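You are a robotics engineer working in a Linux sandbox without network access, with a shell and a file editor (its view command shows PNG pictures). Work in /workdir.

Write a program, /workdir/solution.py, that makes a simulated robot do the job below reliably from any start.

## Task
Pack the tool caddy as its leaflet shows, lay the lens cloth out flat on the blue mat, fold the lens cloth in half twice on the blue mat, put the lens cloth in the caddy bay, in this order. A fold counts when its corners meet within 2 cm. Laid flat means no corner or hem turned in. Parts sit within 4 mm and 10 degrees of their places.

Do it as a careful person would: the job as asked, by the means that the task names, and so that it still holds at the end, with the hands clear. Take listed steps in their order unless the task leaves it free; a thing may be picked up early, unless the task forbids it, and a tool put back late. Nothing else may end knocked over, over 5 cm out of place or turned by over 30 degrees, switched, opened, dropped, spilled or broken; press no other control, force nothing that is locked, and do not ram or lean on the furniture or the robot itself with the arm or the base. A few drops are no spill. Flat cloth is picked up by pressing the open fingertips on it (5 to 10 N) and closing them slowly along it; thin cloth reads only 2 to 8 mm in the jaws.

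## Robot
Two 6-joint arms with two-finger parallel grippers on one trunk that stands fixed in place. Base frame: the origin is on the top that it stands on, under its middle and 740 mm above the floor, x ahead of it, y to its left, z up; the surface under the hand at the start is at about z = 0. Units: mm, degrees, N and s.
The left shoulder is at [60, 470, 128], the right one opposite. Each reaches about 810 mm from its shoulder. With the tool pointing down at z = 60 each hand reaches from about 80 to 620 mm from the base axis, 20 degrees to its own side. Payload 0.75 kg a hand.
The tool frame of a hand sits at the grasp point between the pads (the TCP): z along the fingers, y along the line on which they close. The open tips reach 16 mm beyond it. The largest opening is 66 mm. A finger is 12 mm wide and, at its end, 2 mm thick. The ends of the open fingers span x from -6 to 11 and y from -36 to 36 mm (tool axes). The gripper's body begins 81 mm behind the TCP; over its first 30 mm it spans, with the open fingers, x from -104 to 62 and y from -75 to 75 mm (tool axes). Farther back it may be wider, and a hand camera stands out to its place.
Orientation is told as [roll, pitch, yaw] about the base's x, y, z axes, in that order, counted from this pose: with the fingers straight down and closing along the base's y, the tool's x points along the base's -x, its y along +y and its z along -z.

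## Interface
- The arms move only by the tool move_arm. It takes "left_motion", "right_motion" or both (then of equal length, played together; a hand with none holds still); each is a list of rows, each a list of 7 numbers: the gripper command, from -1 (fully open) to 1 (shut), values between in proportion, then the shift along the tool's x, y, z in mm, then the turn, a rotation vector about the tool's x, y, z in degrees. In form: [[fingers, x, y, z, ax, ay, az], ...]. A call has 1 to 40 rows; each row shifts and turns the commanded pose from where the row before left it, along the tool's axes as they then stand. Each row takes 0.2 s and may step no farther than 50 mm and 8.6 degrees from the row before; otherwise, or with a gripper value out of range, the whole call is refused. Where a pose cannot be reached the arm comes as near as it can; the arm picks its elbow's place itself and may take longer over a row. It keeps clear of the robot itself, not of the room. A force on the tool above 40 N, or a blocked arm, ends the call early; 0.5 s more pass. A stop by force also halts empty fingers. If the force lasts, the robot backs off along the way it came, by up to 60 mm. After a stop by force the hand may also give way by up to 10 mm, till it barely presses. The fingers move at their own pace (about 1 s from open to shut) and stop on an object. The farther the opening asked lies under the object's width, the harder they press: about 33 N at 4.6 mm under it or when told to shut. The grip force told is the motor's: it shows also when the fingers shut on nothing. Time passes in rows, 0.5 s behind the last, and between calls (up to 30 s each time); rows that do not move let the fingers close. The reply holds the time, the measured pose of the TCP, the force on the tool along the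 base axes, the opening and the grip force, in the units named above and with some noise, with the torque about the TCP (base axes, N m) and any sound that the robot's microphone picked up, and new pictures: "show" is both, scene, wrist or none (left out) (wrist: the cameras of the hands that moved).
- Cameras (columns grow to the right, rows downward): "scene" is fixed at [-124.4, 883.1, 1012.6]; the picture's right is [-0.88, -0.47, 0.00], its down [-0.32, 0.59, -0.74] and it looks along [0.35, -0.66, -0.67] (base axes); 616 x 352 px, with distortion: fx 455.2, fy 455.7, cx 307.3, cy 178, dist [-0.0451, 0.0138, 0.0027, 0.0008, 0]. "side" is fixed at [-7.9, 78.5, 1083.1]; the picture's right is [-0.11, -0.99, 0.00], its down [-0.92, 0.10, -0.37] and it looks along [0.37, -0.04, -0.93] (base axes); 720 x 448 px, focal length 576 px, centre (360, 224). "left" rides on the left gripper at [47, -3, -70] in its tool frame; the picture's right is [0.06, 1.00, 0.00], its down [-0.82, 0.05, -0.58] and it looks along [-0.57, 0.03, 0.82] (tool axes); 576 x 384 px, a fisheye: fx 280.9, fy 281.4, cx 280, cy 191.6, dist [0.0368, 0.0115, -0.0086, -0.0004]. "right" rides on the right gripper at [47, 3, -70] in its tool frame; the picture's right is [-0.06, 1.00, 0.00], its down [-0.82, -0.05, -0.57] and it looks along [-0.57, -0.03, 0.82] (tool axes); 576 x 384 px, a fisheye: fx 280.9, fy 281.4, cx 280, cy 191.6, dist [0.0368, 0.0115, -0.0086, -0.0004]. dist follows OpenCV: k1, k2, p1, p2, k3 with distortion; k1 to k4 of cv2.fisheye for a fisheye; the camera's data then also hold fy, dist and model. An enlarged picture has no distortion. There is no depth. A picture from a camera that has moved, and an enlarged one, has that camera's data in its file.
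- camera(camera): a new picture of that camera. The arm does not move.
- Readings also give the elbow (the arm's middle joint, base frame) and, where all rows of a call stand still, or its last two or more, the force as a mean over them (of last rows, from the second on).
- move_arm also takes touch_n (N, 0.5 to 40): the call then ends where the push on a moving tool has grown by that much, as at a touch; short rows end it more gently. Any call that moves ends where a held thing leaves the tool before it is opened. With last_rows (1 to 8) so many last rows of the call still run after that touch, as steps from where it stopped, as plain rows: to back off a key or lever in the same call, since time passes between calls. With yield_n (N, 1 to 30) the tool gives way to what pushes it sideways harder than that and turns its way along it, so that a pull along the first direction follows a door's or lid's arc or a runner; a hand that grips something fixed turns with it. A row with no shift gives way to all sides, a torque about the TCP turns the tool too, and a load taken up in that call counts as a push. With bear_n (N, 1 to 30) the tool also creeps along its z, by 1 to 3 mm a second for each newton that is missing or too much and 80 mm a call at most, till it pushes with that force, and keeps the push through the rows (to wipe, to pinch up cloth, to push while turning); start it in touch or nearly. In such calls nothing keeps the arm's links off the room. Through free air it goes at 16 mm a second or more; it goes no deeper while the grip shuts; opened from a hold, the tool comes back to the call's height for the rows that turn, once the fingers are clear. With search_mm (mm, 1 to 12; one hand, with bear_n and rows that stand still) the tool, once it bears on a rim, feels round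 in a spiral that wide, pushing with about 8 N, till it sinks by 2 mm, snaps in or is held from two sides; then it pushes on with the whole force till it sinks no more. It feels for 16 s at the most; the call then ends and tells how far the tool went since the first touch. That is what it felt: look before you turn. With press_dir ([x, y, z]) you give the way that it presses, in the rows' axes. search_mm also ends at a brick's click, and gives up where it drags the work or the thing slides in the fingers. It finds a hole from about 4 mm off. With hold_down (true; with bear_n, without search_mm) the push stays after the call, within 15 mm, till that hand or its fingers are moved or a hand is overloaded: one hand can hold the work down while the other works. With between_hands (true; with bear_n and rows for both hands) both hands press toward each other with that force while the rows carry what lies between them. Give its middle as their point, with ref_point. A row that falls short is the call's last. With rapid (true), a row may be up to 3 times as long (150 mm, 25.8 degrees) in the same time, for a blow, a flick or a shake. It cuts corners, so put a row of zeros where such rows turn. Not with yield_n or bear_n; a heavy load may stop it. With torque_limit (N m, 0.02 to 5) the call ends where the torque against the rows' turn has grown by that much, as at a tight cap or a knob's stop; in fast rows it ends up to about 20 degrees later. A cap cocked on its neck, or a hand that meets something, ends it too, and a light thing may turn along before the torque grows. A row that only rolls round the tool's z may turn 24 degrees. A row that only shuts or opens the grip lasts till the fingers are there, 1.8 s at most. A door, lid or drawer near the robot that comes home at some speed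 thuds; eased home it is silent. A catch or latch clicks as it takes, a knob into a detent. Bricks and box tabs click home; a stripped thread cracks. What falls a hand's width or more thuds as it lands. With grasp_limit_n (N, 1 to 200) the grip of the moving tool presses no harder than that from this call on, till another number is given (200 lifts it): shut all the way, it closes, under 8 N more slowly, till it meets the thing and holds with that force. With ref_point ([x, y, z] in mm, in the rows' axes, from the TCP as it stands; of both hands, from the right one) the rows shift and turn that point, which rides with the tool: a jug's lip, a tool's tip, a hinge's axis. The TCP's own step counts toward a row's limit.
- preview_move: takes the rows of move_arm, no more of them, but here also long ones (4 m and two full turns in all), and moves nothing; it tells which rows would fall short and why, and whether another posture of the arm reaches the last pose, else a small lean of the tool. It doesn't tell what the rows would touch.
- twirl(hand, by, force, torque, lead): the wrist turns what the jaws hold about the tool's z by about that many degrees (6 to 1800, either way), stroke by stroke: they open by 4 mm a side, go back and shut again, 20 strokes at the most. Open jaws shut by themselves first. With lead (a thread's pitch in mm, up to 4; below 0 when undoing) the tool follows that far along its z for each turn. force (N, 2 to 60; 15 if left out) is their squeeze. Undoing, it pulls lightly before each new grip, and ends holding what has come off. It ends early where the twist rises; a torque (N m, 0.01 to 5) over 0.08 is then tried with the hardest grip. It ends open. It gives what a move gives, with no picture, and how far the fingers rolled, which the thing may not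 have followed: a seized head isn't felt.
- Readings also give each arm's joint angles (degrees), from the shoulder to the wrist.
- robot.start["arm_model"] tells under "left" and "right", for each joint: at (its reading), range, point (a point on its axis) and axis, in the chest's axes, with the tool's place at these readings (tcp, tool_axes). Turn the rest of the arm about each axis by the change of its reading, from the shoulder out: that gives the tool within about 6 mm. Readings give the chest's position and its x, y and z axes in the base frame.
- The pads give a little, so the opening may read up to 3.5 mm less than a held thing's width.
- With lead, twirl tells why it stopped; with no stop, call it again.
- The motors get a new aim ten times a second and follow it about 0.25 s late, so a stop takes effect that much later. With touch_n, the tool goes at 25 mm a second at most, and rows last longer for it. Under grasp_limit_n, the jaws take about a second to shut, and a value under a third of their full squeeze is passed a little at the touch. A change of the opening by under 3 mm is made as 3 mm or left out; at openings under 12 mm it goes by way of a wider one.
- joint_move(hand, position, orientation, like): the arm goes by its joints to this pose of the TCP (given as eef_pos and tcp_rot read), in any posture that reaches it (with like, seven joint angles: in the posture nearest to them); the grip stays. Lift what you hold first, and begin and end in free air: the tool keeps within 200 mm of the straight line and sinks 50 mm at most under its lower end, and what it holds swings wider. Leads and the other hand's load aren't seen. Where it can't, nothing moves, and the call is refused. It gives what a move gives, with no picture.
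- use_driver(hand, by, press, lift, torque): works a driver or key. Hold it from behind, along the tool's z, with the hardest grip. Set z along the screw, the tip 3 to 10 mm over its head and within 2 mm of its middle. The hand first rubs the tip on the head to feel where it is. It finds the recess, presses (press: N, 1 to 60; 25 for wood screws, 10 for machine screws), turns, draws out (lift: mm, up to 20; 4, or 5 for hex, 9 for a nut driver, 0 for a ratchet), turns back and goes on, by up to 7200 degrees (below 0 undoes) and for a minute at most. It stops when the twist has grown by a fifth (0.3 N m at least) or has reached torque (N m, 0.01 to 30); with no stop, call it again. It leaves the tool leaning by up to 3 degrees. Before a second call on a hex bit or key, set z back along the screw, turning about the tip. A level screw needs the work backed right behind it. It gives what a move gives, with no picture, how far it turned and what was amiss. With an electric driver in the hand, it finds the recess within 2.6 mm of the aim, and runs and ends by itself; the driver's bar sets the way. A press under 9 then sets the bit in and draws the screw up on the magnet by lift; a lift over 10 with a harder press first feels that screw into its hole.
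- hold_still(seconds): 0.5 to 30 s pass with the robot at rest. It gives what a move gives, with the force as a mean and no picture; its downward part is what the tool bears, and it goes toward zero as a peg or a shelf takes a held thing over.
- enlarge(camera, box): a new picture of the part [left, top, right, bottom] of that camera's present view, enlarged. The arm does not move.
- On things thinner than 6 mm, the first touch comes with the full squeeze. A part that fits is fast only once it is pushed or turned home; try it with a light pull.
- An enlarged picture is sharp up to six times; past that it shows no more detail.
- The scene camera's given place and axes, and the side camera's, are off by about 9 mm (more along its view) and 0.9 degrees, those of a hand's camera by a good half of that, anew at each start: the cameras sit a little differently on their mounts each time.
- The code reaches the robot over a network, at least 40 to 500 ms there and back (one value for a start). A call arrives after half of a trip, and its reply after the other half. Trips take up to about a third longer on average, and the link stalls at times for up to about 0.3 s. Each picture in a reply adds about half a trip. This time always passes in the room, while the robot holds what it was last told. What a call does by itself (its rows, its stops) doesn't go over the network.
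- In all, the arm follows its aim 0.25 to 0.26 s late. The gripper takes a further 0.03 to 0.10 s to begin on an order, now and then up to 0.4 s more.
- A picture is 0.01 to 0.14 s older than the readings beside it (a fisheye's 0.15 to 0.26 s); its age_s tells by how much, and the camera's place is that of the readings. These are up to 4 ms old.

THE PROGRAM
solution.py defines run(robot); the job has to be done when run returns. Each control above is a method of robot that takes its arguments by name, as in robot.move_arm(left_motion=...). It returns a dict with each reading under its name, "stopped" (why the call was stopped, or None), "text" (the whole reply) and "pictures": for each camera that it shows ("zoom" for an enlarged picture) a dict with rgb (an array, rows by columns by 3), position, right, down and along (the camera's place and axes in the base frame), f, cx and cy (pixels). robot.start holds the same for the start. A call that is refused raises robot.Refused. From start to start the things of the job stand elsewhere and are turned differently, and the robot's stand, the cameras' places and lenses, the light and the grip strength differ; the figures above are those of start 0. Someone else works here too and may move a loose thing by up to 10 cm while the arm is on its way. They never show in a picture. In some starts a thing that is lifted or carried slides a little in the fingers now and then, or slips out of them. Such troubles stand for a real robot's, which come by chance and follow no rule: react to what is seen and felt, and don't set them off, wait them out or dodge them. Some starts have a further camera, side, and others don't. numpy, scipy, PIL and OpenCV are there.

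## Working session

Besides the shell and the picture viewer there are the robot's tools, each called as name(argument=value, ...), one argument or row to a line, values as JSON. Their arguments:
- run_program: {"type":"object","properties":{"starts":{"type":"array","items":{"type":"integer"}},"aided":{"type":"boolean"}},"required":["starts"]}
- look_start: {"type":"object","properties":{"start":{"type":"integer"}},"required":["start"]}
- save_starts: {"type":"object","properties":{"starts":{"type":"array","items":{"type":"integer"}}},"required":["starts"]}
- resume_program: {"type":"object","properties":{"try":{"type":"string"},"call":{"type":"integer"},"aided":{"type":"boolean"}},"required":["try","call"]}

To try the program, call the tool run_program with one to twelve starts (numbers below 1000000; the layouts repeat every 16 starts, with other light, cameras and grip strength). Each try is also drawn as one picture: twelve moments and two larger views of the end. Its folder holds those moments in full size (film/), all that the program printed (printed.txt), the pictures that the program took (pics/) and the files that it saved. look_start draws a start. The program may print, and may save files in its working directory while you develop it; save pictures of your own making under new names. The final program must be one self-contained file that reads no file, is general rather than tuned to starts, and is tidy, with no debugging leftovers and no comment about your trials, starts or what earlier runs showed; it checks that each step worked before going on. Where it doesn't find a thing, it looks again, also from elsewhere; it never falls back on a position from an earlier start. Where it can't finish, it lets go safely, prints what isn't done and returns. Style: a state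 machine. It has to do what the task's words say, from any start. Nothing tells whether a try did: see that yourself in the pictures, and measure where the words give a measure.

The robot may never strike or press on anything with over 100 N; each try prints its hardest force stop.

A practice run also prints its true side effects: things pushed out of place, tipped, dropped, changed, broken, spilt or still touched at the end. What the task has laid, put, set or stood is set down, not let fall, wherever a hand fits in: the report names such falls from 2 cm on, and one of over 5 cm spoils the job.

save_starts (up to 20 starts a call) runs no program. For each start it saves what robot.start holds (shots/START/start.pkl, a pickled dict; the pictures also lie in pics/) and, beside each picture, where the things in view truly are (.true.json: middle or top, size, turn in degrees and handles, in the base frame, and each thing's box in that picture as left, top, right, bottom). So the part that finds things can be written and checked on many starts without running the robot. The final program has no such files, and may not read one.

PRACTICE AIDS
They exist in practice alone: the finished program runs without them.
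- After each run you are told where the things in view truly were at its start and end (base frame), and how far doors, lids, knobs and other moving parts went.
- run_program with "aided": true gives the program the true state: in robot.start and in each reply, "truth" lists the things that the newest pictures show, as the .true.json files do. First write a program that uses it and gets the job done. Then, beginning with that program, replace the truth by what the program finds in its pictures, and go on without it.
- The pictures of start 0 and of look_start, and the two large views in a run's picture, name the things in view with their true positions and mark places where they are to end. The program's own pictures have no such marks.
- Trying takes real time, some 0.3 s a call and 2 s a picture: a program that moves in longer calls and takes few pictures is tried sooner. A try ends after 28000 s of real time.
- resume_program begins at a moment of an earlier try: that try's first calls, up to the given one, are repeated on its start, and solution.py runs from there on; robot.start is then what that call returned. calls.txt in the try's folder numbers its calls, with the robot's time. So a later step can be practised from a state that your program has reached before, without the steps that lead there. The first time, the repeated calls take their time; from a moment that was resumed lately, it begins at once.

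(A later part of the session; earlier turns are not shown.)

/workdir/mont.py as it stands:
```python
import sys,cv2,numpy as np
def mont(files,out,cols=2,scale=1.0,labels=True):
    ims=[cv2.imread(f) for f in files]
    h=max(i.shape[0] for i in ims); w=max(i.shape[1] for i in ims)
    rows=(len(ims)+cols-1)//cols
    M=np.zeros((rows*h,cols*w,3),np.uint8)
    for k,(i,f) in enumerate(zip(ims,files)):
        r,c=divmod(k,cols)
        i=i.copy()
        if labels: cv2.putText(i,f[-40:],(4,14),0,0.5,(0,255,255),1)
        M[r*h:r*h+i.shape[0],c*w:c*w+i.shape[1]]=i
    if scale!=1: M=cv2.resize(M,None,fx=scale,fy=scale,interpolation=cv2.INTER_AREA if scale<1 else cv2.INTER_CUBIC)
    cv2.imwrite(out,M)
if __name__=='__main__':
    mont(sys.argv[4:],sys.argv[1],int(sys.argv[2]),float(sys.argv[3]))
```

View /workdir/tmp/a.png

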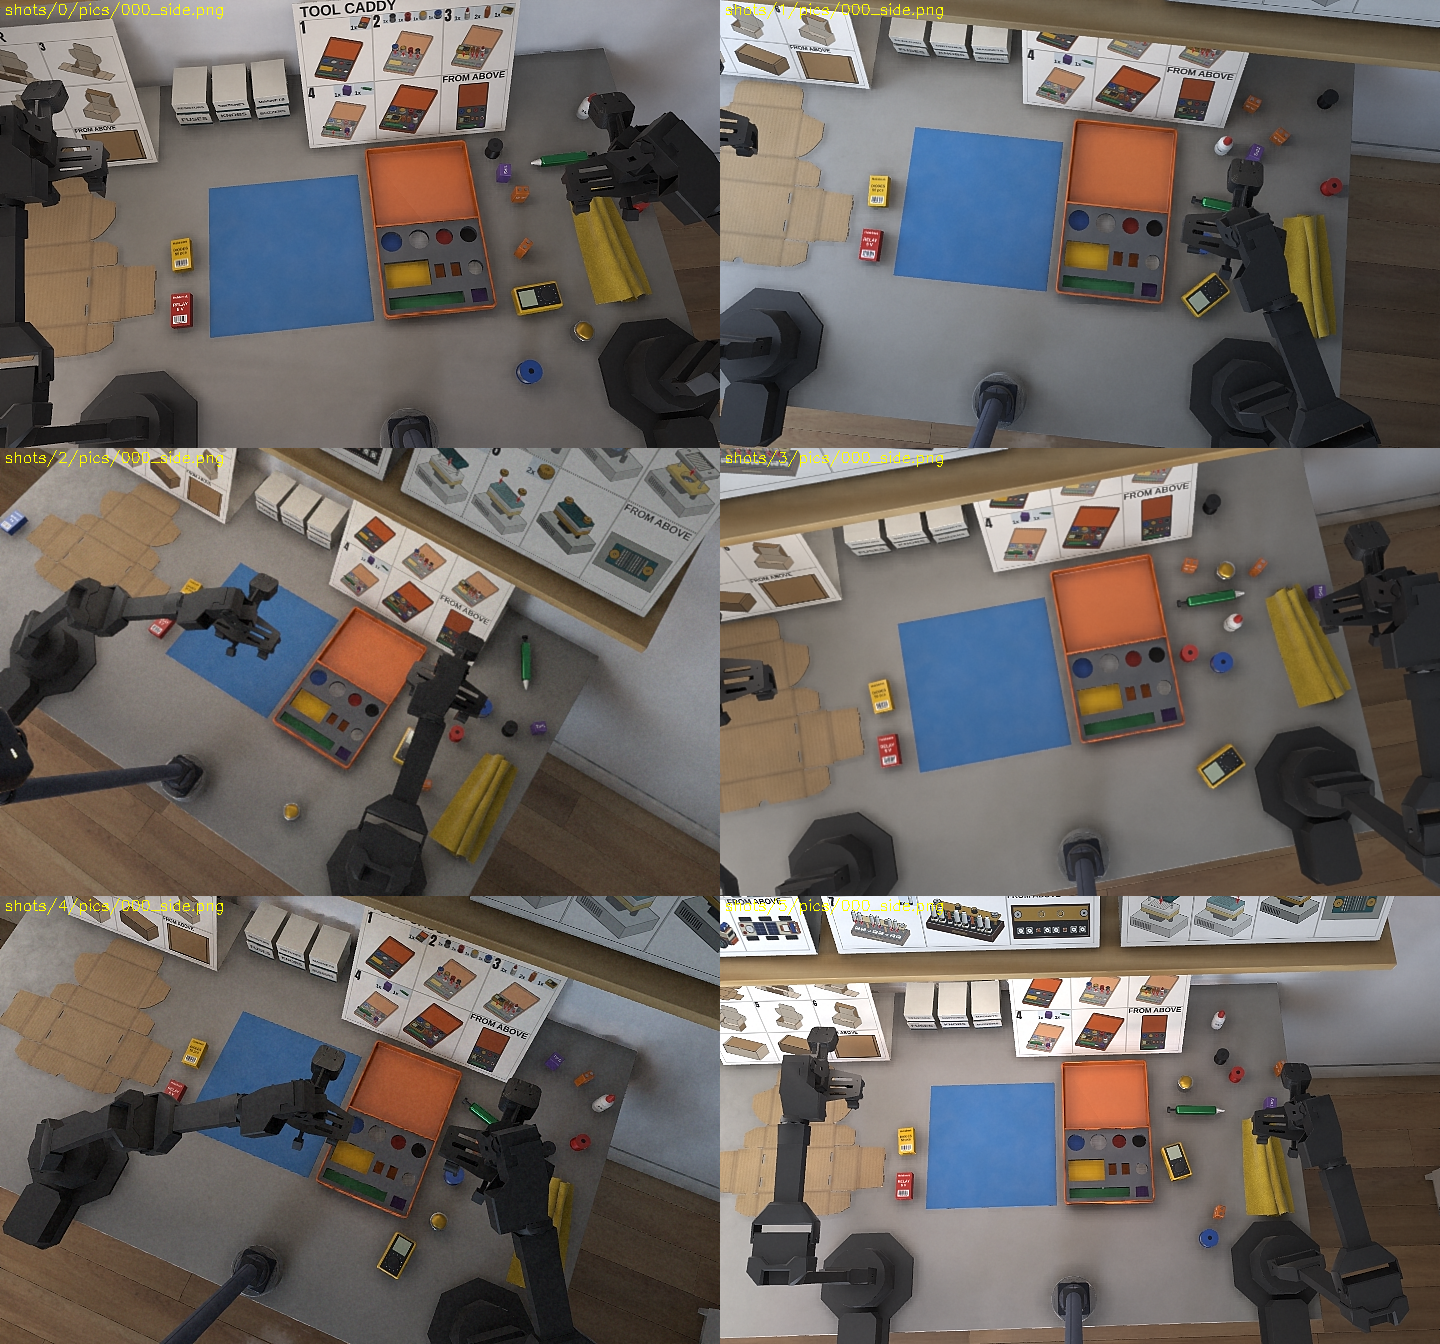

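View /workdir/tmp/b.png

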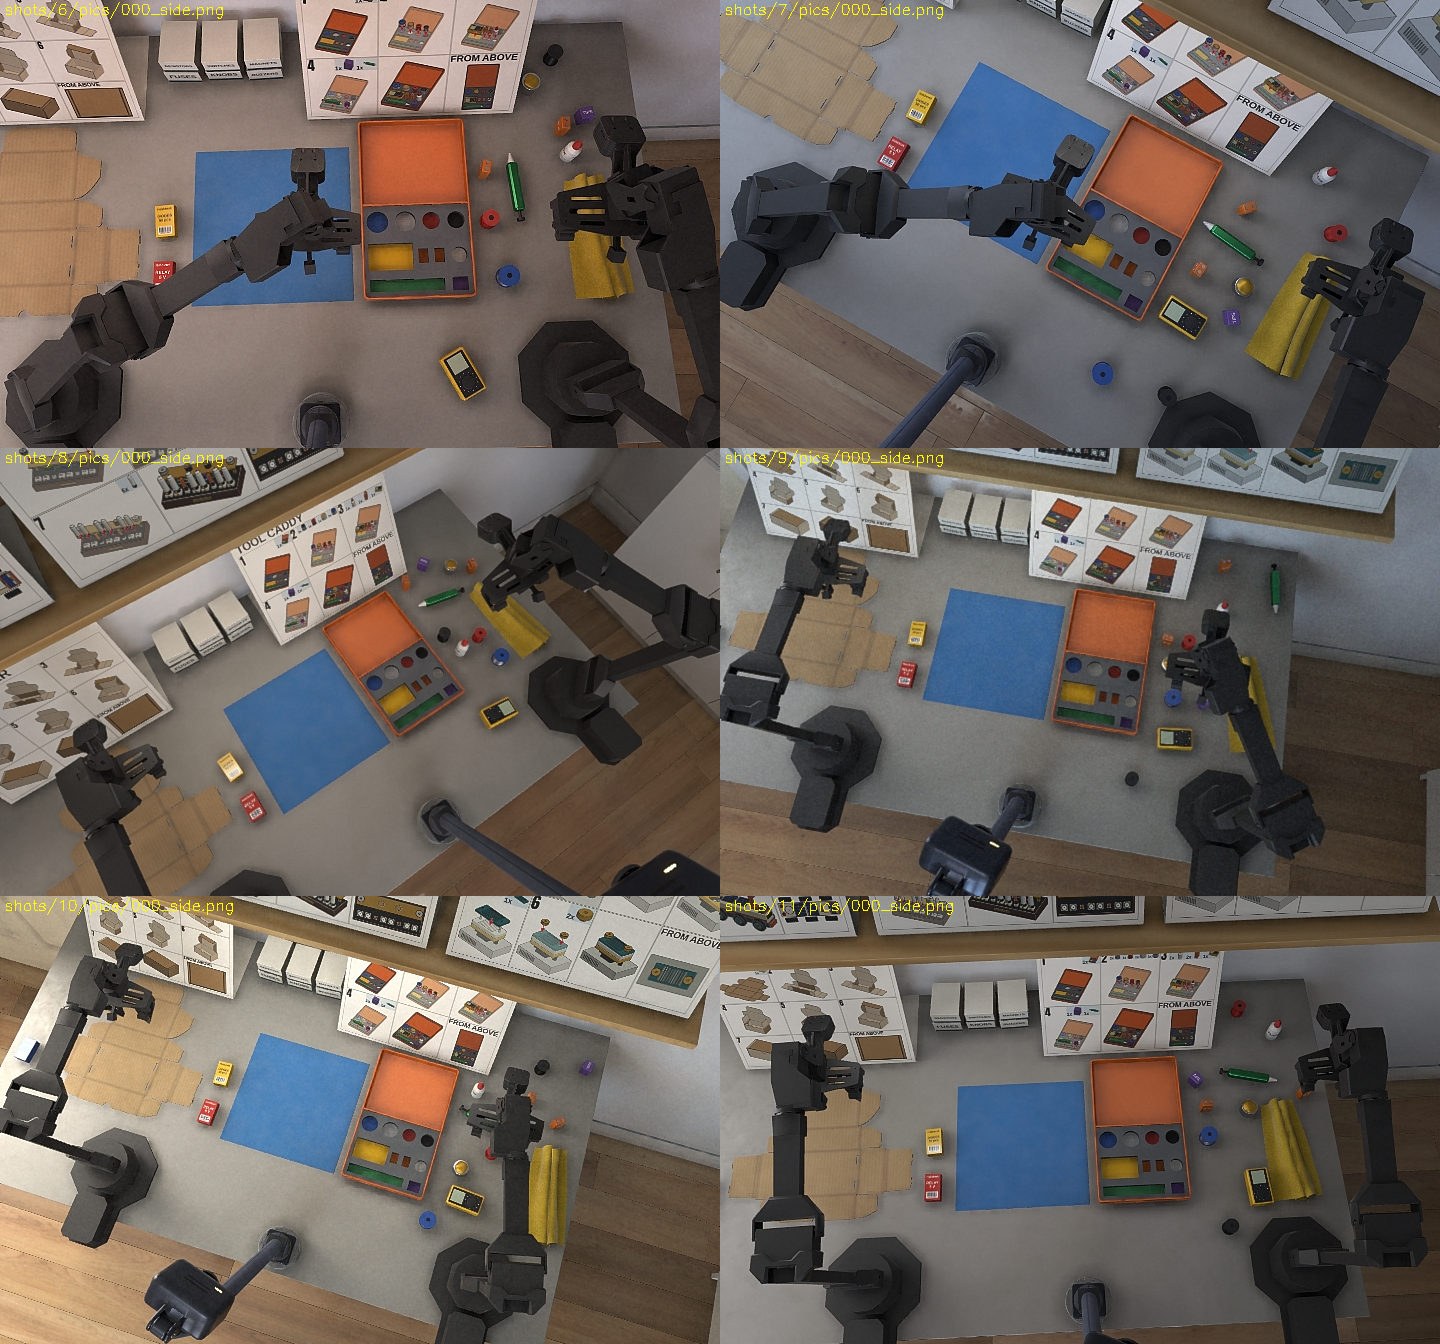

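View /workdir/tmp/c.png

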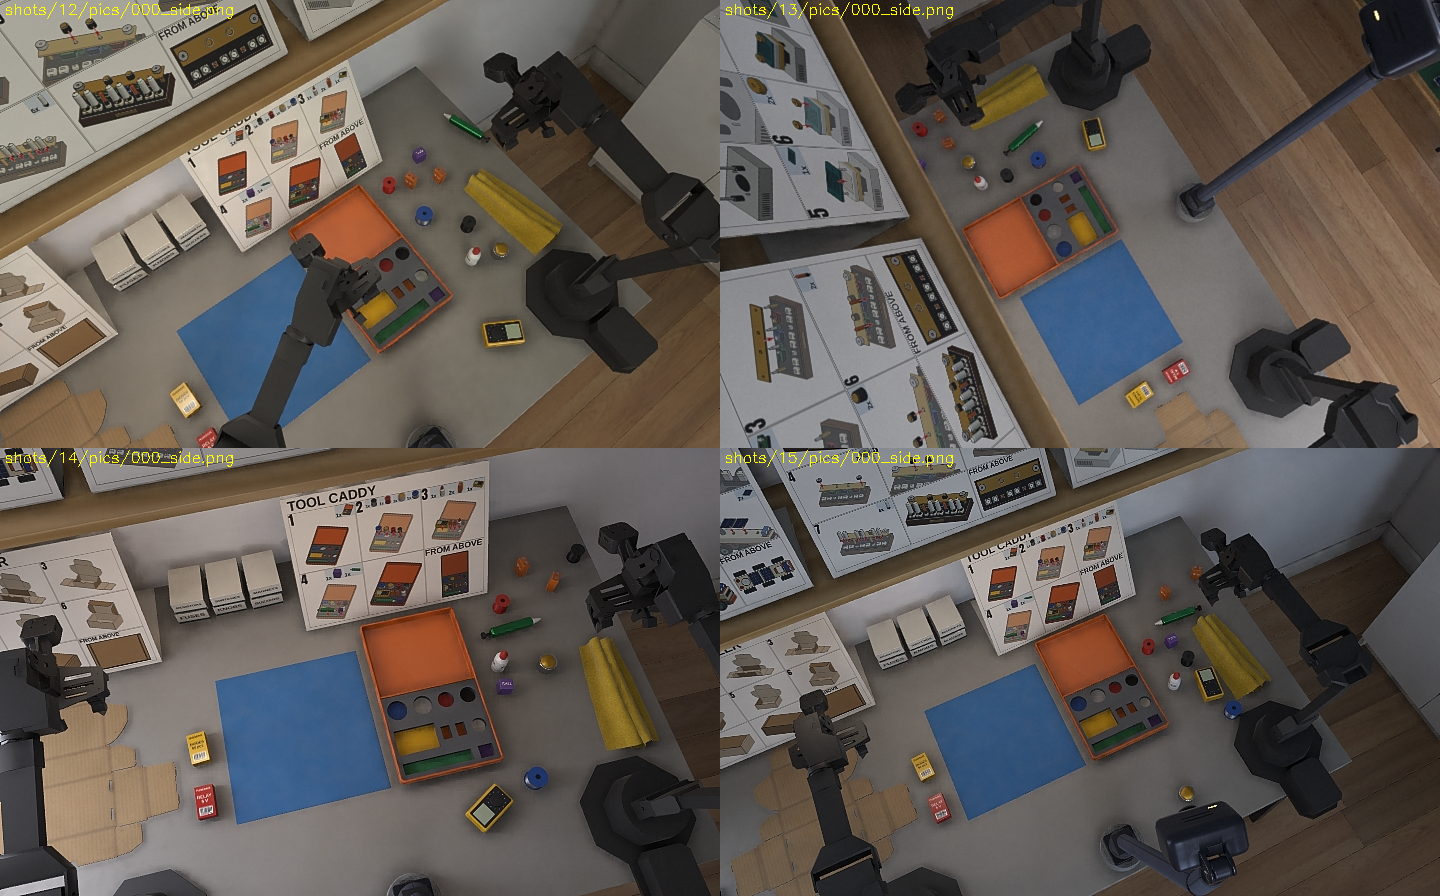

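```bash
cd /workdir; python3 -c "
import json,pickle
import numpy as np
np.set_printoptions(suppress=True,precision=2,linewidth=200)
for s in range(16):
    T={}
    d=json.load(open(f'shots/{s}/pics/000_side.true.json'))['things']
    st=pickle.load(open(f'shots/{s}/start.pkl','rb'))
    print('==',s, 'L',st['left_eef_pos'],'R',st['right_eef_pos'],st['right_tcp_rot'], 'shoulder',st['arm_model']['right']['point'][0])
    for c in ['scene','side']:
        p=st['pictures'].get(c)
        if p: print('   ',c,p['position'],p['along'],p['f'],p['rgb'].shape)
    o=''
    for t in d:
        if 'mailer' in t['name'] or 'box' in t['name']: continue
        if t['name']=='lens cloth': print('   cloth',[c[:2] for c in t['corners']],t['top_z'],t['lies_open']); continue
        c=t.get('centre',t.get('top'))
        o+=f\" {t['name'][:2]}{t['name'].split()[1][:4]}({c[0]:.0f},{c[1]:.0f},{t['yaw']:.0f})\"
    print('  ',o)
"
```

```text
== 0 L [396.8, 469.4, 296.4] R [289.5, -301.6, 301.8] [-0.2, 0.4, 0.1] shoulder [60.0, -470.0, -48.0]
    scene [-124.4  883.1 1012.6] [ 0.35 -0.66 -0.67] 455.2 (352, 616, 3)
    side [  -7.9   78.5 1083.1] [ 0.37 -0.04 -0.93] 575.9 (448, 720, 3)
   cloth [[203.0, -391.0], [212.0, -504.0], [451.0, -471.0], [439.0, -394.0]] 40.0 0.42
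    sopump(511,-397,91) tipack(489,-264,170) pomult(224,-276,-86) mebatt(436,-285,-5) mebatt(322,-268,44) flbott(621,-468,178) sospoo(91,-232,-4) ticlea(152,-346,83) wispoo(394,-521,-64) wispoo(547,-254,-142) blmat(370,190,-90) cabay(482,-90,-90)
== 1 L [396.0, 469.6, 241.2] R [314.2, -352.3, 246.1] [-0.2, 0.4, 0.1] shoulder [60.0, -470.0, -48.0]
    scene [-64.4 649.9 806. ] [ 0.47 -0.64 -0.6 ] 455.2 (352, 616, 3)
    side [ 187.5 -137.2 1227.3] [ 0.15  0.02 -0.99] 615.4 (448, 720, 3)
   cloth [[179.0, -535.0], [191.0, -646.0], [429.0, -610.0], [415.0, -529.0]] 31.0 0.42
    sopump(423,-408,-97) tipack(538,-457,162) pomult(241,-380,-46) mebatt(639,-443,-21) mebatt(577,-504,-34) flbott(545,-391,-72) sospoo(342,-369,3) ticlea(347,-437,28) wispoo(484,-615,62) wispoo(668,-599,-53) blmat(370,90,-90) cabay(482,-190,-90)
== 2 L [290.0, -3.8, 214.0] R [380.7, -409.9, 243.2] [-0.2, 0.5, 0.1] shoulder [60.0, -470.0, -48.0]
    scene [-359.6  608.2 1505.2] [ 0.44 -0.43 -0.79] 455.2 (352, 616, 3)
    side [ -29.3 -486.3 1396.5] [ 0.31  0.2  -0.93] 615.4 (448, 720, 3)
   cloth [[191.0, -637.0], [432.0, -622.0], [426.0, -541.0], [191.0, -524.0]] 41.0 0.42
    sopump(672,-514,-151) tipack(537,-615,-52) pomult(335,-388,-175) mebatt(278,-461,-153) mebatt(532,-348,-49) flbott(455,-382,19) sospoo(510,-482,141) ticlea(68,-244,169) wispoo(421,-461,30) wispoo(499,-559,-15) blmat(370,90,-90) cabay(482,-190,-90) tocadd(392,-190,-90)
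== 3 L [396.0, 469.9, 252.5] R [343.0, -488.4, 257.8] [0.1, 0.3, 0.0] shoulder [60.0, -470.0, -48.0]
    scene [-66.8 600.7 771.8] [ 0.49 -0.6  -0.63] 455.2 (352, 616, 3)
    side [ 234.7  -35.9 1157.4] [ 0.11 -0.02 -0.99] 565.1 (448, 720, 3)
   cloth [[204.0, -484.0], [224.0, -597.0], [458.0, -540.0], [439.0, -465.0]] 41.0 0.42
    sopump(458,-351,-91) tipack(428,-565,172) pomult(121,-300,-65) mebatt(501,-455,43) mebatt(531,-319,-20) flbott(398,-382,126) sospoo(323,-344,113) ticlea(507,-389,89) wispoo(353,-282,-88) wispoo(652,-392,71) blmat(370,140,-90) cabay(482,-140,-90)
== 4 L [290.0, -7.9, 214.2] R [285.9, -305.6, 338.2] [-0.3, 0.4, 0.1] shoulder [60.0, -470.0, -48.0]
    scene [-242.7  532.1 1122.8] [ 0.5  -0.47 -0.73] 455.2 (352, 616, 3)
    side [ 102.4 -187.2 1104.1] [ 0.23  0.1  -0.97] 502.2 (448, 720, 3)
   cloth [[177.0, -484.0], [188.0, -598.0], [426.0, -560.0], [413.0, -481.0]] 42.0 0.42
    sopump(493,-337,-108) tipack(680,-432,-110) pomult(138,-254,172) mebatt(424,-335,77) mebatt(663,-506,47) flbott(621,-559,-159) sospoo(341,-307,-98) ticlea(235,-310,118) wispoo(517,-540,-167) wispoo(473,-475,-99) blmat(370,140,-90) cabay(482,-140,-90) tocadd(392,-140,-90)
== 5 L [396.8, 469.7, 264.2] R [294.3, -421.0, 269.1] [-0.2, 0.5, 0.0] shoulder [60.0, -470.0, -48.0]
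    scene [ 45.8 510.1 924.8] [ 0.31 -0.54 -0.78] 324.7 (352, 616, 3)
    side [ -11.2   -7.5 1453.8] [ 0.28 -0.01 -0.96] 615.4 (448, 720, 3)
   cloth [[179.0, -413.0], [181.0, -527.0], [422.0, -507.0], [414.0, -428.0]] 41.0 0.42
    sopump(439,-313,-93) tipack(446,-495,-10) pomult(310,-254,-165) mebatt(184,-344,-108) mebatt(538,-531,104) flbott(673,-387,-160) sospoo(126,-315,118) ticlea(507,-291,-162) wispoo(527,-421,-87) wispoo(576,-388,83) blmat(370,190,-90) cabay(482,-90,-90)
== 6 L [290.4, -2.5, 212.5] R [276.5, -388.4, 332.5] [-0.2, 0.3, 0.0] shoulder [60.0, -470.0, -48.0]
    scene [ 136.8 -979.3  631.3] [ 0.31  0.75 -0.59] 455.2 (352, 616, 3)
    side [ 125.   -69.9 1092. ] [ 0.22 -0.01 -0.98] 565.7 (448, 720, 3)
   cloth [[203.0, -491.0], [212.0, -603.0], [452.0, -571.0], [439.0, -493.0]] 40.0 0.42
    sopump(428,-392,4) tipack(570,-544,-81) pomult(75,-260,-152) mebatt(547,-495,-94) mebatt(462,-331,77) flbott(492,-504,-119) sospoo(250,-359,111) ticlea(645,-440,8) wispoo(361,-333,-117) wispoo(706,-495,53) blmat(370,90,-90) cabay(482,-190,-90) tocadd(392,-190,-90)
== 7 L [289.7, -10.7, 211.3] R [395.7, -469.6, 211.0] [-0.1, 0.5, -0.1] shoulder [60.0, -470.0, -48.0]
    scene [-278.   510.9 1105.6] [ 0.49 -0.45 -0.75] 455.2 (352, 616, 3)
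    side [ 206.2 -113.4 1110.7] [ 0.1   0.06 -0.99] 554.6 (448, 720, 3)
   cloth [[260.0, -566.0], [501.0, -552.0], [495.0, -473.0], [261.0, -452.0]] 41.0 0.42
    sopump(439,-334,82) tipack(306,-396,36) pomult(261,-314,-94) mebatt(509,-326,45) mebatt(357,-298,82) flbott(641,-431,127) sospoo(94,-228,65) ticlea(370,-390,106) wispoo(550,-503,-24) wispoo(115,-356,94) blmat(370,140,-90) cabay(482,-140,-90) tocadd(392,-140,-90)
== 8 L [395.7, 470.6, 204.7] R [279.8, -311.0, 340.6] [-0.2, 0.4, 0.1] shoulder [60.0, -470.0, -48.0]
    scene [-198.   610.7  654.5] [ 0.61 -0.57 -0.55] 411.6 (352, 616, 3)
    side [  78.2  175.5 1090.8] [ 0.29 -0.19 -0.94] 438.7 (448, 720, 3)
   cloth [[203.0, -441.0], [212.0, -554.0], [451.0, -521.0], [439.0, -444.0]] 40.0 0.42
    sopump(470,-368,78) tipack(584,-387,-149) pomult(124,-284,83) mebatt(559,-307,-111) mebatt(500,-496,76) flbott(313,-312,57) sospoo(238,-386,105) ticlea(533,-448,95) wispoo(319,-378,-98) wispoo(373,-300,-118) blmat(370,140,-90) cabay(482,-140,-90)
== 9 L [395.3, 470.0, 204.8] R [258.0, -329.6, 338.9] [-0.3, 0.3, 0.1] shoulder [60.0, -470.0, -48.0]
    scene [-146.1  493.7  917.3] [ 0.49 -0.5  -0.71] 351.0 (352, 616, 3)
    side [ -94.2 -152.2 1505.8] [ 0.3   0.05 -0.95] 615.4 (448, 720, 3)
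   cloth [[214.0, -480.0], [240.0, -589.0], [471.0, -519.0], [447.0, -444.0]] 41.0 0.42
    sopump(666,-552,-173) tipack(323,-399,-56) pomult(221,-340,-83) mebatt(703,-411,19) mebatt(469,-289,171) flbott(572,-417,147) sospoo(321,-322,-98) ticlea(405,-302,167) wispoo(474,-343,62) wispoo(107,-250,90) blmat(370,140,-90) cabay(482,-140,-90)
== 10 L [395.9, 470.4, 232.7] R [356.1, -402.4, 237.5] [-0.1, 0.5, 0.1] shoulder [60.0, -470.0, -48.0]
    scene [-101.2  723.9 1249.6] [ 0.35 -0.54 -0.76] 455.2 (352, 616, 3)
    side [ -47.5 -231.2 1527.8] [ 0.27  0.08 -0.96] 615.4 (448, 720, 3)
   cloth [[198.0, -543.0], [211.0, -655.0], [449.0, -612.0], [433.0, -534.0]] 41.0 0.42
    sopump(454,-391,-110) tipack(676,-612,-11) pomult(246,-396,-95) mebatt(545,-490,-90) mebatt(504,-570,35) flbott(529,-356,111) sospoo(171,-322,-121) ticlea(320,-366,-164) wispoo(383,-432,-123) wispoo(643,-500,-51) blmat(370,90,-90) cabay(482,-190,-90)
== 11 L [396.4, 470.4, 281.9] R [370.1, -474.3, 287.1] [-0.1, 0.5, -0.1] shoulder [60.0, -470.0, -48.0]
    scene [ 37.5 553.4 850.2] [ 0.31 -0.63 -0.71] 393.4 (352, 616, 3)
    side [ -79.2   16.7 1408.3] [ 0.34 -0.01 -0.94] 615.4 (448, 720, 3)
   cloth [[203.0, -441.0], [212.0, -553.0], [451.0, -521.0], [439.0, -443.0]] 40.0 0.42
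    sopump(515,-421,-103) tipack(507,-288,39) pomult(235,-405,-176) mebatt(461,-546,19) mebatt(437,-305,-179) flbott(627,-496,161) sospoo(362,-303,58) ticlea(428,-408,-114) wispoo(698,-419,56) wispoo(146,-327,158) blmat(370,140,-90) cabay(482,-140,-90)
== 12 L [290.3, -8.6, 213.1] R [348.2, -465.5, 295.2] [0.0, 0.5, 0.1] shoulder [60.0, -470.0, -48.0]
    scene [ -338.2 -1071.3  1512. ] [ 0.43  0.49 -0.76] 455.2 (352, 616, 3)
    side [  84.6  110.1 1112.5] [ 0.33 -0.24 -0.91] 498.6 (448, 720, 3)
   cloth [[175.0, -471.0], [192.0, -582.0], [428.0, -531.0], [410.0, -453.0]] 40.0 0.42
    sopump(542,-578,16) tipack(547,-420,83) pomult(87,-278,59) mebatt(470,-421,-86) mebatt(501,-354,104) flbott(258,-342,-131) sospoo(408,-321,68) ticlea(233,-406,-5) wispoo(524,-304,17) wispoo(327,-391,-122) blmat(370,140,-90) cabay(482,-140,-90) tocadd(392,-140,-90)
== 13 L [396.5, 470.2, 258.7] R [399.6, -416.2, 262.7] [-0.2, 0.7, 0.0] shoulder [60.0, -470.0, -48.0]
    scene [-134.4  590.4  831.2] [ 0.48 -0.58 -0.66] 455.2 (352, 616, 3)
    side [ 396.4   74.5 1196.7] [-0.09 -0.15 -0.99] 451.9 (448, 720, 3)
   cloth [[181.0, -471.0], [185.0, -584.0], [426.0, -559.0], [417.0, -483.0]] 42.0 0.42
    sopump(306,-391,-167) tipack(590,-460,45) pomult(135,-301,-106) mebatt(492,-474,-98) mebatt(478,-556,100) flbott(468,-330,-45) sospoo(303,-312,-129) ticlea(470,-399,-158) wispoo(542,-550,160) wispoo(397,-316,171) blmat(370,140,-90) cabay(482,-140,-90)
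== 14 L [396.5, 469.6, 271.9] R [350.5, -433.1, 276.7] [0.0, 0.4, 0.1] shoulder [60.0, -470.0, -48.0]
    scene [-274.5  839.9 1051.1] [ 0.5  -0.61 -0.62] 455.2 (352, 616, 3)
    side [  -7.   100.6 1155.8] [ 0.37 -0.09 -0.92] 583.2 (448, 720, 3)
   cloth [[182.0, -575.0], [423.0, -572.0], [420.0, -494.0], [187.0, -462.0]] 41.0 0.42
    sopump(496,-362,-86) tipack(363,-299,78) pomult(131,-189,-59) mebatt(634,-433,-83) mebatt(579,-488,-126) flbott(416,-305,49) sospoo(164,-296,-92) ticlea(393,-405,-141) wispoo(554,-356,-2) wispoo(642,-568,12) blmat(370,140,-90) cabay(482,-140,-90)
== 15 L [396.0, 469.9, 204.6] R [395.3, -469.8, 204.1] [-0.1, 0.7, 0.0] shoulder [60.0, -470.0, -48.0]
    scene [-72.5 533.3 963.3] [ 0.38 -0.54 -0.75] 355.8 (352, 616, 3)
    side [-186.3  193.3 1461.6] [ 0.4  -0.19 -0.9 ] 615.4 (448, 720, 3)
   cloth [[203.0, -441.0], [212.0, -554.0], [451.0, -521.0], [439.0, -444.0]] 40.0 0.42
    sopump(483,-425,87) tipack(420,-367,-88) pomult(269,-393,170) mebatt(558,-426,104) mebatt(578,-537,144) flbott(309,-314,110) sospoo(180,-410,-86) ticlea(43,-196,-36) wispoo(431,-304,-90) wispoo(355,-380,-19) blmat(370,140,-90) cabay(482,-140,-90)
```

```bash
cd /workdir; python3 mont.py tmp/a.png 3 0.8 shots/{0,1,2,3,4,5,6,7,8,9,10,11,12,13,14}/pics/000_scene.png
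```

```text
(no output)
```

View /workdir/tmp/a.png

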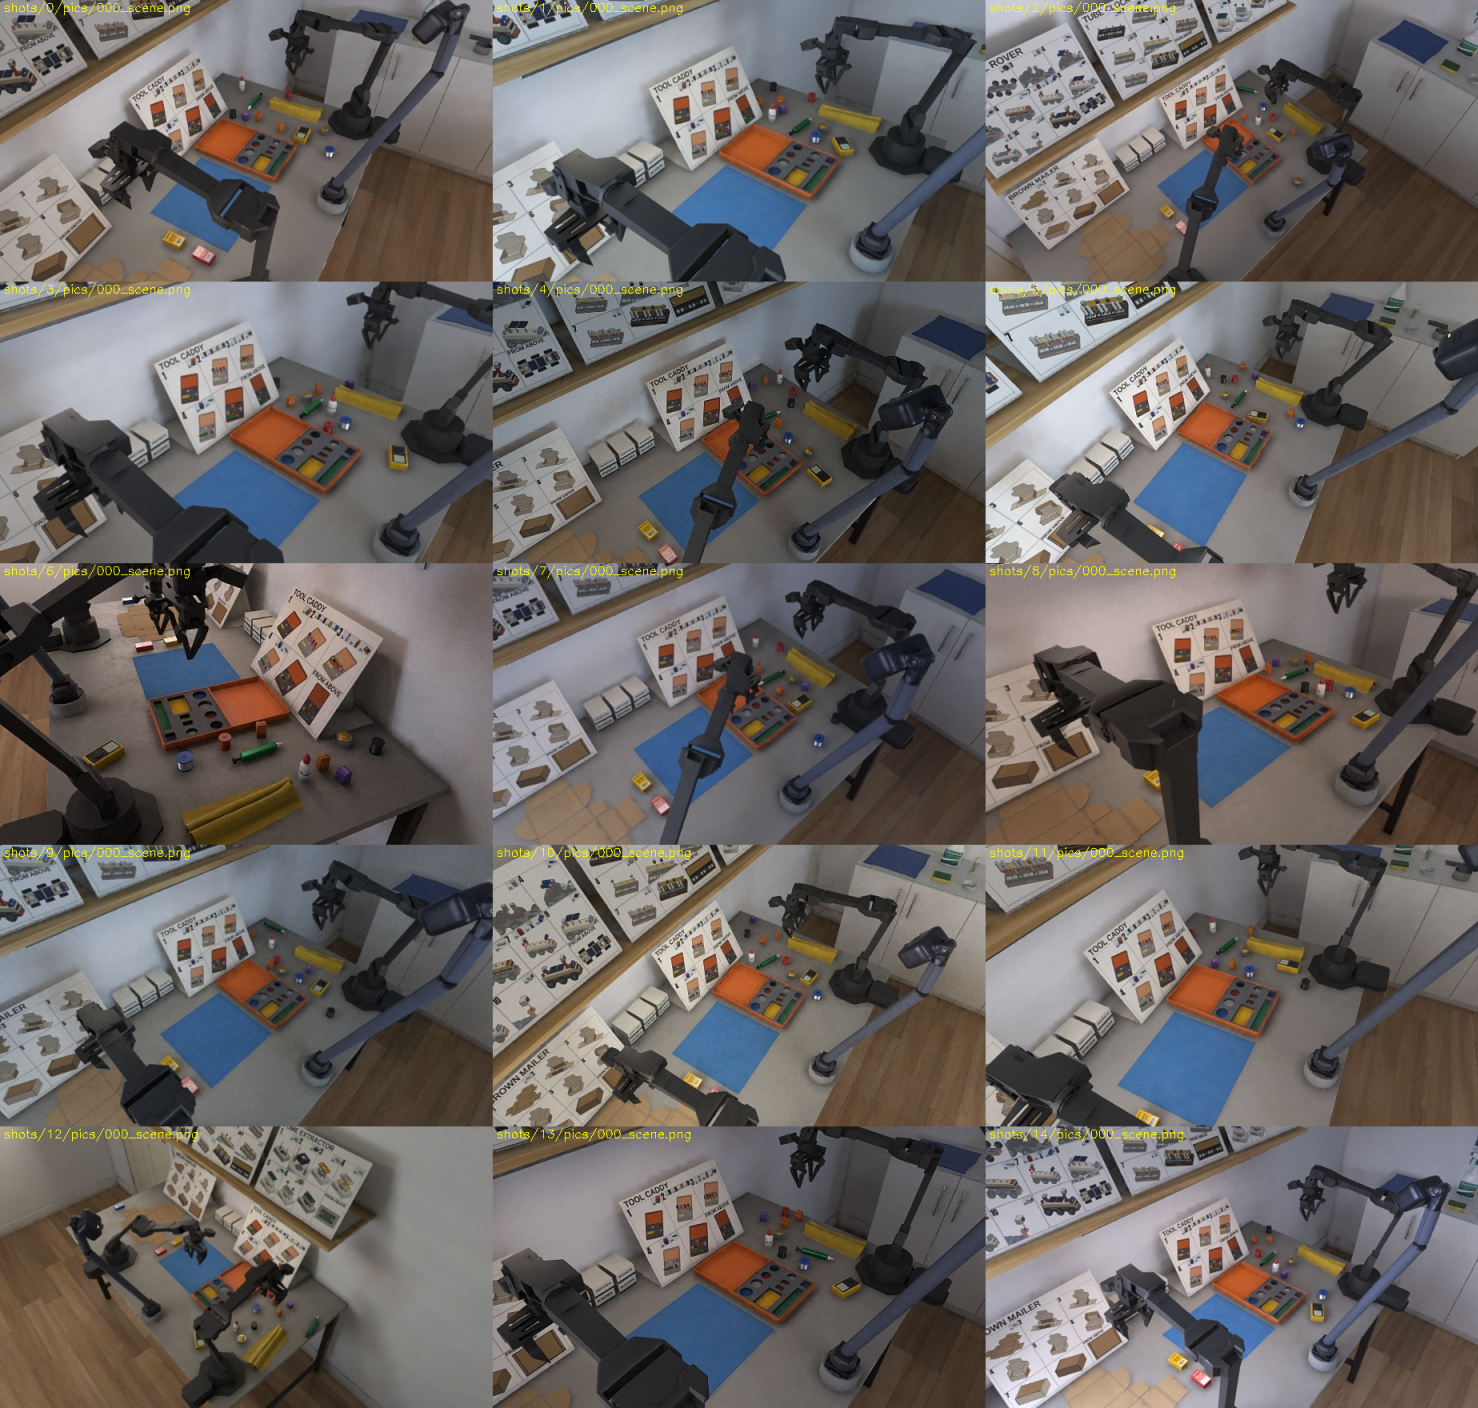

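```bash
cd /workdir
cat > solution.py <<'E'
import numpy as np, cv2, time
from scipy.spatial.transform import Rotation as Rot
R0=np.diag([-1.,1,-1])
def rot_of(rpy): return Rot.from_euler('xyz',rpy,degrees=True).as_matrix()@R0
def run(robot):
    print([m for m in dir(robot) if not m.startswith('_')])
    r=robot.enlarge(camera='side',box=[285,0,525,150]); print(r['text']); print({k:(v if k!='rgb' else v.shape) for k,v in r['pictures']['zoom'].items()})
    r=robot.enlarge(camera='side',box=[400,65,520,140])
    r=robot.enlarge(camera='side',box=[370,0,520,80])
    r=robot.enlarge(camera='side',box=[295,75,445,150])
    r=robot.enlarge(camera='side',box=[350,200,520,330])
    st=robot.start
    p=np.array(st['right_eef_pos']);R=rot_of(st['right_tcp_rot'])
    def go(p1,rpy,show='wrist'):
        nonlocal p,R
        R1=rot_of(rpy); p1=np.array(p1,float)
        rv=Rot.from_matrix(R.T@R1).as_rotvec(degrees=True)
        n=int(max(np.linalg.norm(p1-p)/40,np.linalg.norm(rv)/7,1))+1
        rows=[];Rk=R
        for k in range(n):
            rows.append([-1]+list(Rk.T@(p1-p)/n)+list(rv/n)); Rk=Rk@Rot.from_rotvec(rv/n,degrees=True).as_matrix()
        rows+=[[-1,0,0,0,0,0,0]]*2
        r=robot.move_arm(right_motion=rows,show=show); p,R=p1,R1
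        print('GO',p1,rpy);print(r['text']); return r
    go([300,-90,250],[0,0,0])
    go([300,-90,150],[0,0,0])
    robot.enlarge(camera='right',box=[150,0,430,200])
    go([330,-90,150],[0,25,0])
    robot.enlarge(camera='right',box=[150,50,430,250])
    go([430,-90,200],[0,-20,0])
    robot.enlarge(camera='right',box=[150,50,430,330])
    go([480,-90,200],[0,-10,0])
    robot.enlarge(camera='right',box=[150,50,430,330])
    robot.enlarge(camera='right',box=[150,150,290,290])
    go([300,-300,250],[0,20,0])
    go([300,-300,80],[0,0,0])
E
```

```text
(no output)
```

run_program(
  starts=[0],
  aided=true,
)

```text
start 0: the program ran to its end; ended at 21 s after 17 calls; force stops 0; side effects: none; picture: runs/002_start0/film.png
truly, at the start (base frame, mm): solder pump middle [511.0, -397.0, 11.0], turned 91.0 degrees; tip pack middle [489.0, -264.0, 17.0], turned 170.0 degrees; pocket multimeter middle [224.0, -276.0, 15.0], turned -86.0 degrees; meter battery middle [436.0, -285.0, 24.0], turned -5.0 degrees; meter battery middle [322.0, -268.0, 24.0], turned 44.0 degrees; flux bottle middle [621.0, -468.0, 39.0], turned 178.0 degrees; solder spool middle [91.0, -232.0, 15.0], turned -4.0 degrees; tip cleaner middle [152.0, -346.0, 14.0], turned 83.0 degrees; wire spool middle [394.0, -521.0, 17.0], turned -64.0 degrees; wire spool middle [547.0, -254.0, 17.0], turned -142.0 degrees; lens cloth middle [325.0, -440.0, 11.0], its own corners [[203.0, -391.0, 1.0], [212.0, -504.0, 1.0], [451.0, -471.0, 1.0], [439.0, -394.0, 1.0]], 42% lying open; blue mat top [370.0, 190.0, 2.0], turned -90.0 degrees; caddy bay top [482.0, -90.0, 7.0], turned -90.0 degrees; diode box middle [380.0, 395.0, 11.0], turned -86.0 degrees; brown mailer right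 inner wall middle [320.0, 478.0, 2.0], turned to 0.0 degrees (shut 90.0, open 0.0); brown mailer right back ear middle [402.0, 551.0, 2.0], turned to 0.0 degrees (shut 90.0, open 0.0)
truly, at the end (base frame, mm): solder pump middle [511.0, -397.0, 11.0], turned 91.0 degrees; tip pack middle [489.0, -264.0, 17.0], turned 170.0 degrees; pocket multimeter middle [224.0, -276.0, 15.0], turned -86.0 degrees; meter battery middle [436.0, -285.0, 24.0], turned -5.0 degrees; meter battery middle [322.0, -268.0, 24.0], turned 44.0 degrees; flux bottle middle [621.0, -468.0, 39.0], turned 178.0 degrees; solder spool middle [91.0, -232.0, 15.0], turned -4.0 degrees; tip cleaner middle [152.0, -346.0, 14.0], turned 83.0 degrees; wire spool middle [394.0, -521.0, 17.0], turned -64.0 degrees; wire spool middle [547.0, -254.0, 17.0], turned -142.0 degrees; lens cloth middle [325.0, -440.0, 11.0], its own corners [[203.0, -391.0, 1.0], [212.0, -504.0, 1.0], [451.0, -471.0, 1.0], [439.0, -394.0, 1.0]], 42% lying open; blue mat top [370.0, 190.0, 2.0], turned -90.0 degrees; caddy bay top [482.0, -90.0, 7.0], turned -90.0 degrees; tool caddy middle [392.0, -90.0, 14.0], turned -90.0 degrees; diode box middle [380.0, 395.0, 11.0], turned -86.0 degrees; brown mailer right inner wall middle [320.0, 478.0, 2.0], turned to 0.0 degrees (shut 90.0, open 0.0)
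truly, parts that move: brown mailer right inner wall turns from 90 (shut) to 0 (open) degrees: 0 at the start, 0 to 0 on the way, 0 at the end; brown mailer right back ear turns from 90 (shut) to 0 (open) degrees: 0 at the start, 0 to 0 on the way, 0 at the end
], [0.0, 0.0, 1.0]]
GO [480. -90. 200.] [0, -10, 0]
time_s: 14.4
left_eef_pos: [396.8, 468.9, 295.7]
left_tcp_rot: [0.1, 0.6, -0.1]
left_force: [0.7, 0.4, 0.7]
left_mean force: [0.06, 0.24, 0.41]
left_torque: [0.0, 0.05, 0.01]
left_grip_width: 66.1
left_grip_force: 0.1
left_joint angles: [0.2, -2.5, 0.0, 80.0, -0.1, 103.2, 0.1]
left_elbow: [106.0, 470.0, 430.0]
right_eef_pos: [479.1, -89.2, 199.9]
right_tcp_rot: [-0.4, -9.8, -0.2]
right_force: [-2.3, -3.2, -0.1]
right_mean force: [-3.48, -3.07, -0.79]
right_torque: [0.08, -0.12, 0.0]
right_grip_width: 66.1
right_grip_force: 0.1
right_joint angles: [44.8, 50.8, 0.0, 14.6, -7.6, 107.8, 42.3]
right_elbow: [251.8, -279.9, 271.9]
right joints allow a turn about the tool's z of: [130.0, -210.0]
chest position: [0.0, 0.1, 128.0]
chest axes: [[1.0, 0.0, 0.0], [0.0, 1.0, 0.0], [0.0, 0.0, 1.0]]
GO [ 300. -300.  250.] [0, 20, 0]
time_s: 18.3
left_eef_pos: [396.8, 468.8, 295.7]
left_tcp_rot: [0.1, 0.6, -0.1]
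left_force: [-0.3, -0.3, 0.6]
left_mean force: [0.49, -0.21, 0.19]
left_torque: [-0.03, 0.01, -0.03]
left_grip_width: 66.1
left_grip_force: 0.1
left_joint angles: [0.2, -2.6, 0.0, 80.0, -0.1, 103.2, 0.1]
left_elbow: [106.0, 470.0, 430.0]
right_eef_pos: [303.9, -298.4, 246.0]
right_tcp_rot: [-0.5, 20.5, -0.3]
right_force: [5.9, 2.8, 1.4]
right_mean force: [4.97, 3.07, 1.77]
right_torque: [0.0, -0.16, -0.02]
right_grip_width: 66.1
right_grip_force: 0.0
right_joint angles: [28.9, -0.2, 0.0, 89.3, 9.9, 109.0, 30.8]
right_elbow: [110.9, -442.1, 428.0]
right joints allow a turn about the tool's z of: [140.0, -200.0]
chest position: [0.0, 0.1, 128.0]
chest axes: [[1.0, 0.0, 0.0], [0.0, 1.0, 0.0], [0.0, 0.0, 1.0]]
GO [ 300. -300.   80.] [0, 0, 0]
time_s: 20.6
left_eef_pos: [396.7, 468.8, 295.7]
left_tcp_rot: [0.1, 0.6, -0.1]
left_force: [1.2, 0.3, 0.8]
left_mean force: [1.19, -0.19, 0.46]
left_torque: [0.02, -0.01, 0.01]
left_grip_width: 66.1
left_grip_force: 0.1
left_joint angles: [0.2, -2.6, 0.0, 80.0, -0.1, 103.2, 0.1]
left_elbow: [106.0, 470.0, 430.0]
right_eef_pos: [301.3, -299.8, 81.1]
right_tcp_rot: [0.0, 0.1, -0.3]
right_force: [1.5, 1.0, 1.7]
right_mean force: [2.23, 1.03, 0.82]
right_torque: [-0.04, 0.12, -0.01]
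right_grip_width: 66.1
right_grip_force: 0.1
right_joint angles: [35.1, -4.4, 0.0, 124.6, 0.2, 60.0, 35.3]
right_elbow: [90.0, -448.8, 431.9]
right joints allow a turn about the tool's z of: [140.0, -210.0]
chest position: [0.0, 0.1, 128.0]
chest axes: [[1.0, 0.0, 0.0], [0.0, 1.0, 0.0], [0.0, 0.0, 1.0]]
```

```bash
cd /workdir/runs/002_start0; ls -R . | head -80; head -c 2500 printed.txt; cat calls.txt | cut -c1-200
```

```text
.:
calls.txt
film
film.png
pics
printed.txt
solution.py

./film:
00_0s.png
01_0s.png
02_6s.png
03_6s.png
04_6s.png
05_12s.png
06_12s.png
07_18s.png
08_18s.png
09_18s.png
10_21s.png
11_21s.png

./pics:
000_left.json
000_left.png
000_right.json
000_right.png
000_scene.json
000_scene.png
000_side.json
000_side.png
001_zoom.json
001_zoom.png
002_zoom.json
002_zoom.png
003_zoom.json
003_zoom.png
004_zoom.json
004_zoom.png
005_zoom.json
005_zoom.png
006_right.json
006_right.png
007_right.json
007_right.png
009_zoom.json
009_zoom.png
010_right.json
010_right.png
011_zoom.json
011_zoom.png
012_right.json
012_right.png
014_zoom.json
014_zoom.png
015_right.json
015_right.png
016_zoom.json
016_zoom.png
017_zoom.json
017_zoom.png
018_right.json
018_right.png
020_right.json
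020_right.png
['Refused', 'start']
2.99 times; it has an f, cx and cy of its own
{'position': array([  -7.9,   78.5, 1083.1]), 'right': array([-0.1057, -0.9944,  0.    ]), 'down': array([-0.924 ,  0.0982, -0.3696]), 'along': array([ 0.3676, -0.0391, -0.9292]), 'f': 1719.9, 'cx': 225.6, 'cy': 669.0, 'age_s': 0.095, 'rgb': (448, 720, 3)}
GO [300. -90. 250.] [0, 0, 0]
time_s: 4.4
left_eef_pos: [396.8, 469.2, 296.1]
left_tcp_rot: [0.1, 0.7, -0.1]
left_force: [1.6, -0.3, 1.6]
left_mean force: [1.18, -0.16, 1.71]
left_torque: [-0.02, 0.09, 0.03]
left_grip_width: 66.1
left_grip_force: 0.1
left_joint angles: [0.2, -2.5, 0.0, 79.9, -0.1, 103.3, 0.1]
left_elbow: [106.0, 470.0, 430.0]
right_eef_pos: [299.6, -89.7, 251.4]
right_tcp_rot: [-0.3, 0.1, 0.1]
right_force: [-4.3, -7.2, -4.7]
right_mean force: [-3.83, -6.34, -4.27]
right_torque: [0.14, -0.06, 0.05]
right_grip_width: 66.1
right_grip_force: 0.1
right_joint angles: [57.8, 19.5, 0.0, 58.9, 0.0, 101.9, 57.6]
right_elbow: [143.0, -337.9, 391.0]
right joints allow a turn about the tool's z of: [110.0, -230.0]
chest position: [0.0, 0.1, 128.0]
chest axes: [[1.0, 0.0, 0.0], [0.0, 1.0, 0.0], [0.0, 0.0, 1.0]]
GO [300. -90. 150.] [0, 0, 0]
time_s: 6.4
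left_eef_pos: [396.8, 469.2, 296.0]
left_tcp_rot: [0.1, 0.7, -0.1]
left_force: [1.0, -0.3, 0.9]
left_mean force: [1.27, 0.29, 0.99]
left_torque: [0.02, 0.11, 0.0]
left_grip_width: 66.1
left_grip_force: 0.1
left_joint angles: [0.2, -2.5, 0.0, 80.0, -0.1, 103.3, 0.1]
left_elbow: [106.0, 470.0, 430.0]
right_eef_pos: [301.0, -89.0, 147.2]
right_tcp_rot: [-0.8, 0.5, 0.1]
right_force: [2.0, 4.4, 1.4]
right_mean force: [2.46, 3.99, 1.42]
right_torque: [-0.14, 0.13, -0.01]
right_grip_width: 66.1
right_grip_force: 0.1
right_joint angles: [57.7, 19.8, 0.0, 78.6, 0.0, 82.7, 57.6]
right_elbow: [144.0, -337.1, 390.1]
right joints allow a turn about the tool's z of: [110.0, -230.0]
chest position: [0.0, 0.1, 128.0]
chest axes: [[1.0, 0.0, 0.0], [0.0, 1.0, 0.0], [0.0, 0.0, 1.0]]
GO [330. -90. 150.] [0, 25, 0]
time_s: 9.0
left_eef_pos: [396.8, 469.1, 295.9]
left_tcp_rot: [0.1, 0.7, -0.1]
left_force: [0.9, 0.4, 1.3]
left_mean force: [0.57, -0.06, 0.76]
left_torque: [-0.03, 0.08, -0.01]
left_grip_width: 66.1
left_grip_force: 0.0
left_joint angles: [0.2, -2.5, 0.0, 80.0, -0.1, 103.3, 0.1]
left_elbow: [106.0, 470.0, 430.0]
right_eef_pos: [329.4, -89.8, 151.2]
right_tcp_rot: [-0.5, 24.4, -0.4]
right_force: [-7.0, -6.4, -2.3]
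right_mean force: [-6.22, -6.5, -2.11]
right_torque: [0.1, -0.14, -0.08]
right_grip_1 0.2 s enlarge
2 0.6 s enlarge
3 1.0 s enlarge
4 1.4 s enlarge
5 1.9 s enlarge
6 4.4 s move_arm
7 6.4 s move_arm
8 6.9 s enlarge
9 9.0 s move_arm
10 9.4 s enlarge
11 12.2 s move_arm
12 12.6 s enlarge
13 14.4 s move_arm
14 14.8 s enlarge
15 15.2 s enlarge
16 18.3 s move_arm
17 20.6 s move_arm
```

```bash
cd /workdir/runs/002_start0/pics; python3 /workdir/mont.py /workdir/tmp/a.png 2 1 001_zoom.png 002_zoom.png 003_zoom.png 004_zoom.png 005_zoom.png; python3 /workdir/mont.py /workdir/tmp/b.png 3 1 006_right.png 007_right.png 009_zoom.png 010_right.png 011_zoom.png 012_right.png 014_zoom.png 015_right.png 016_zoom.png 017_zoom.png 018_right.png 020_right.png
```

```text
(no output)
```

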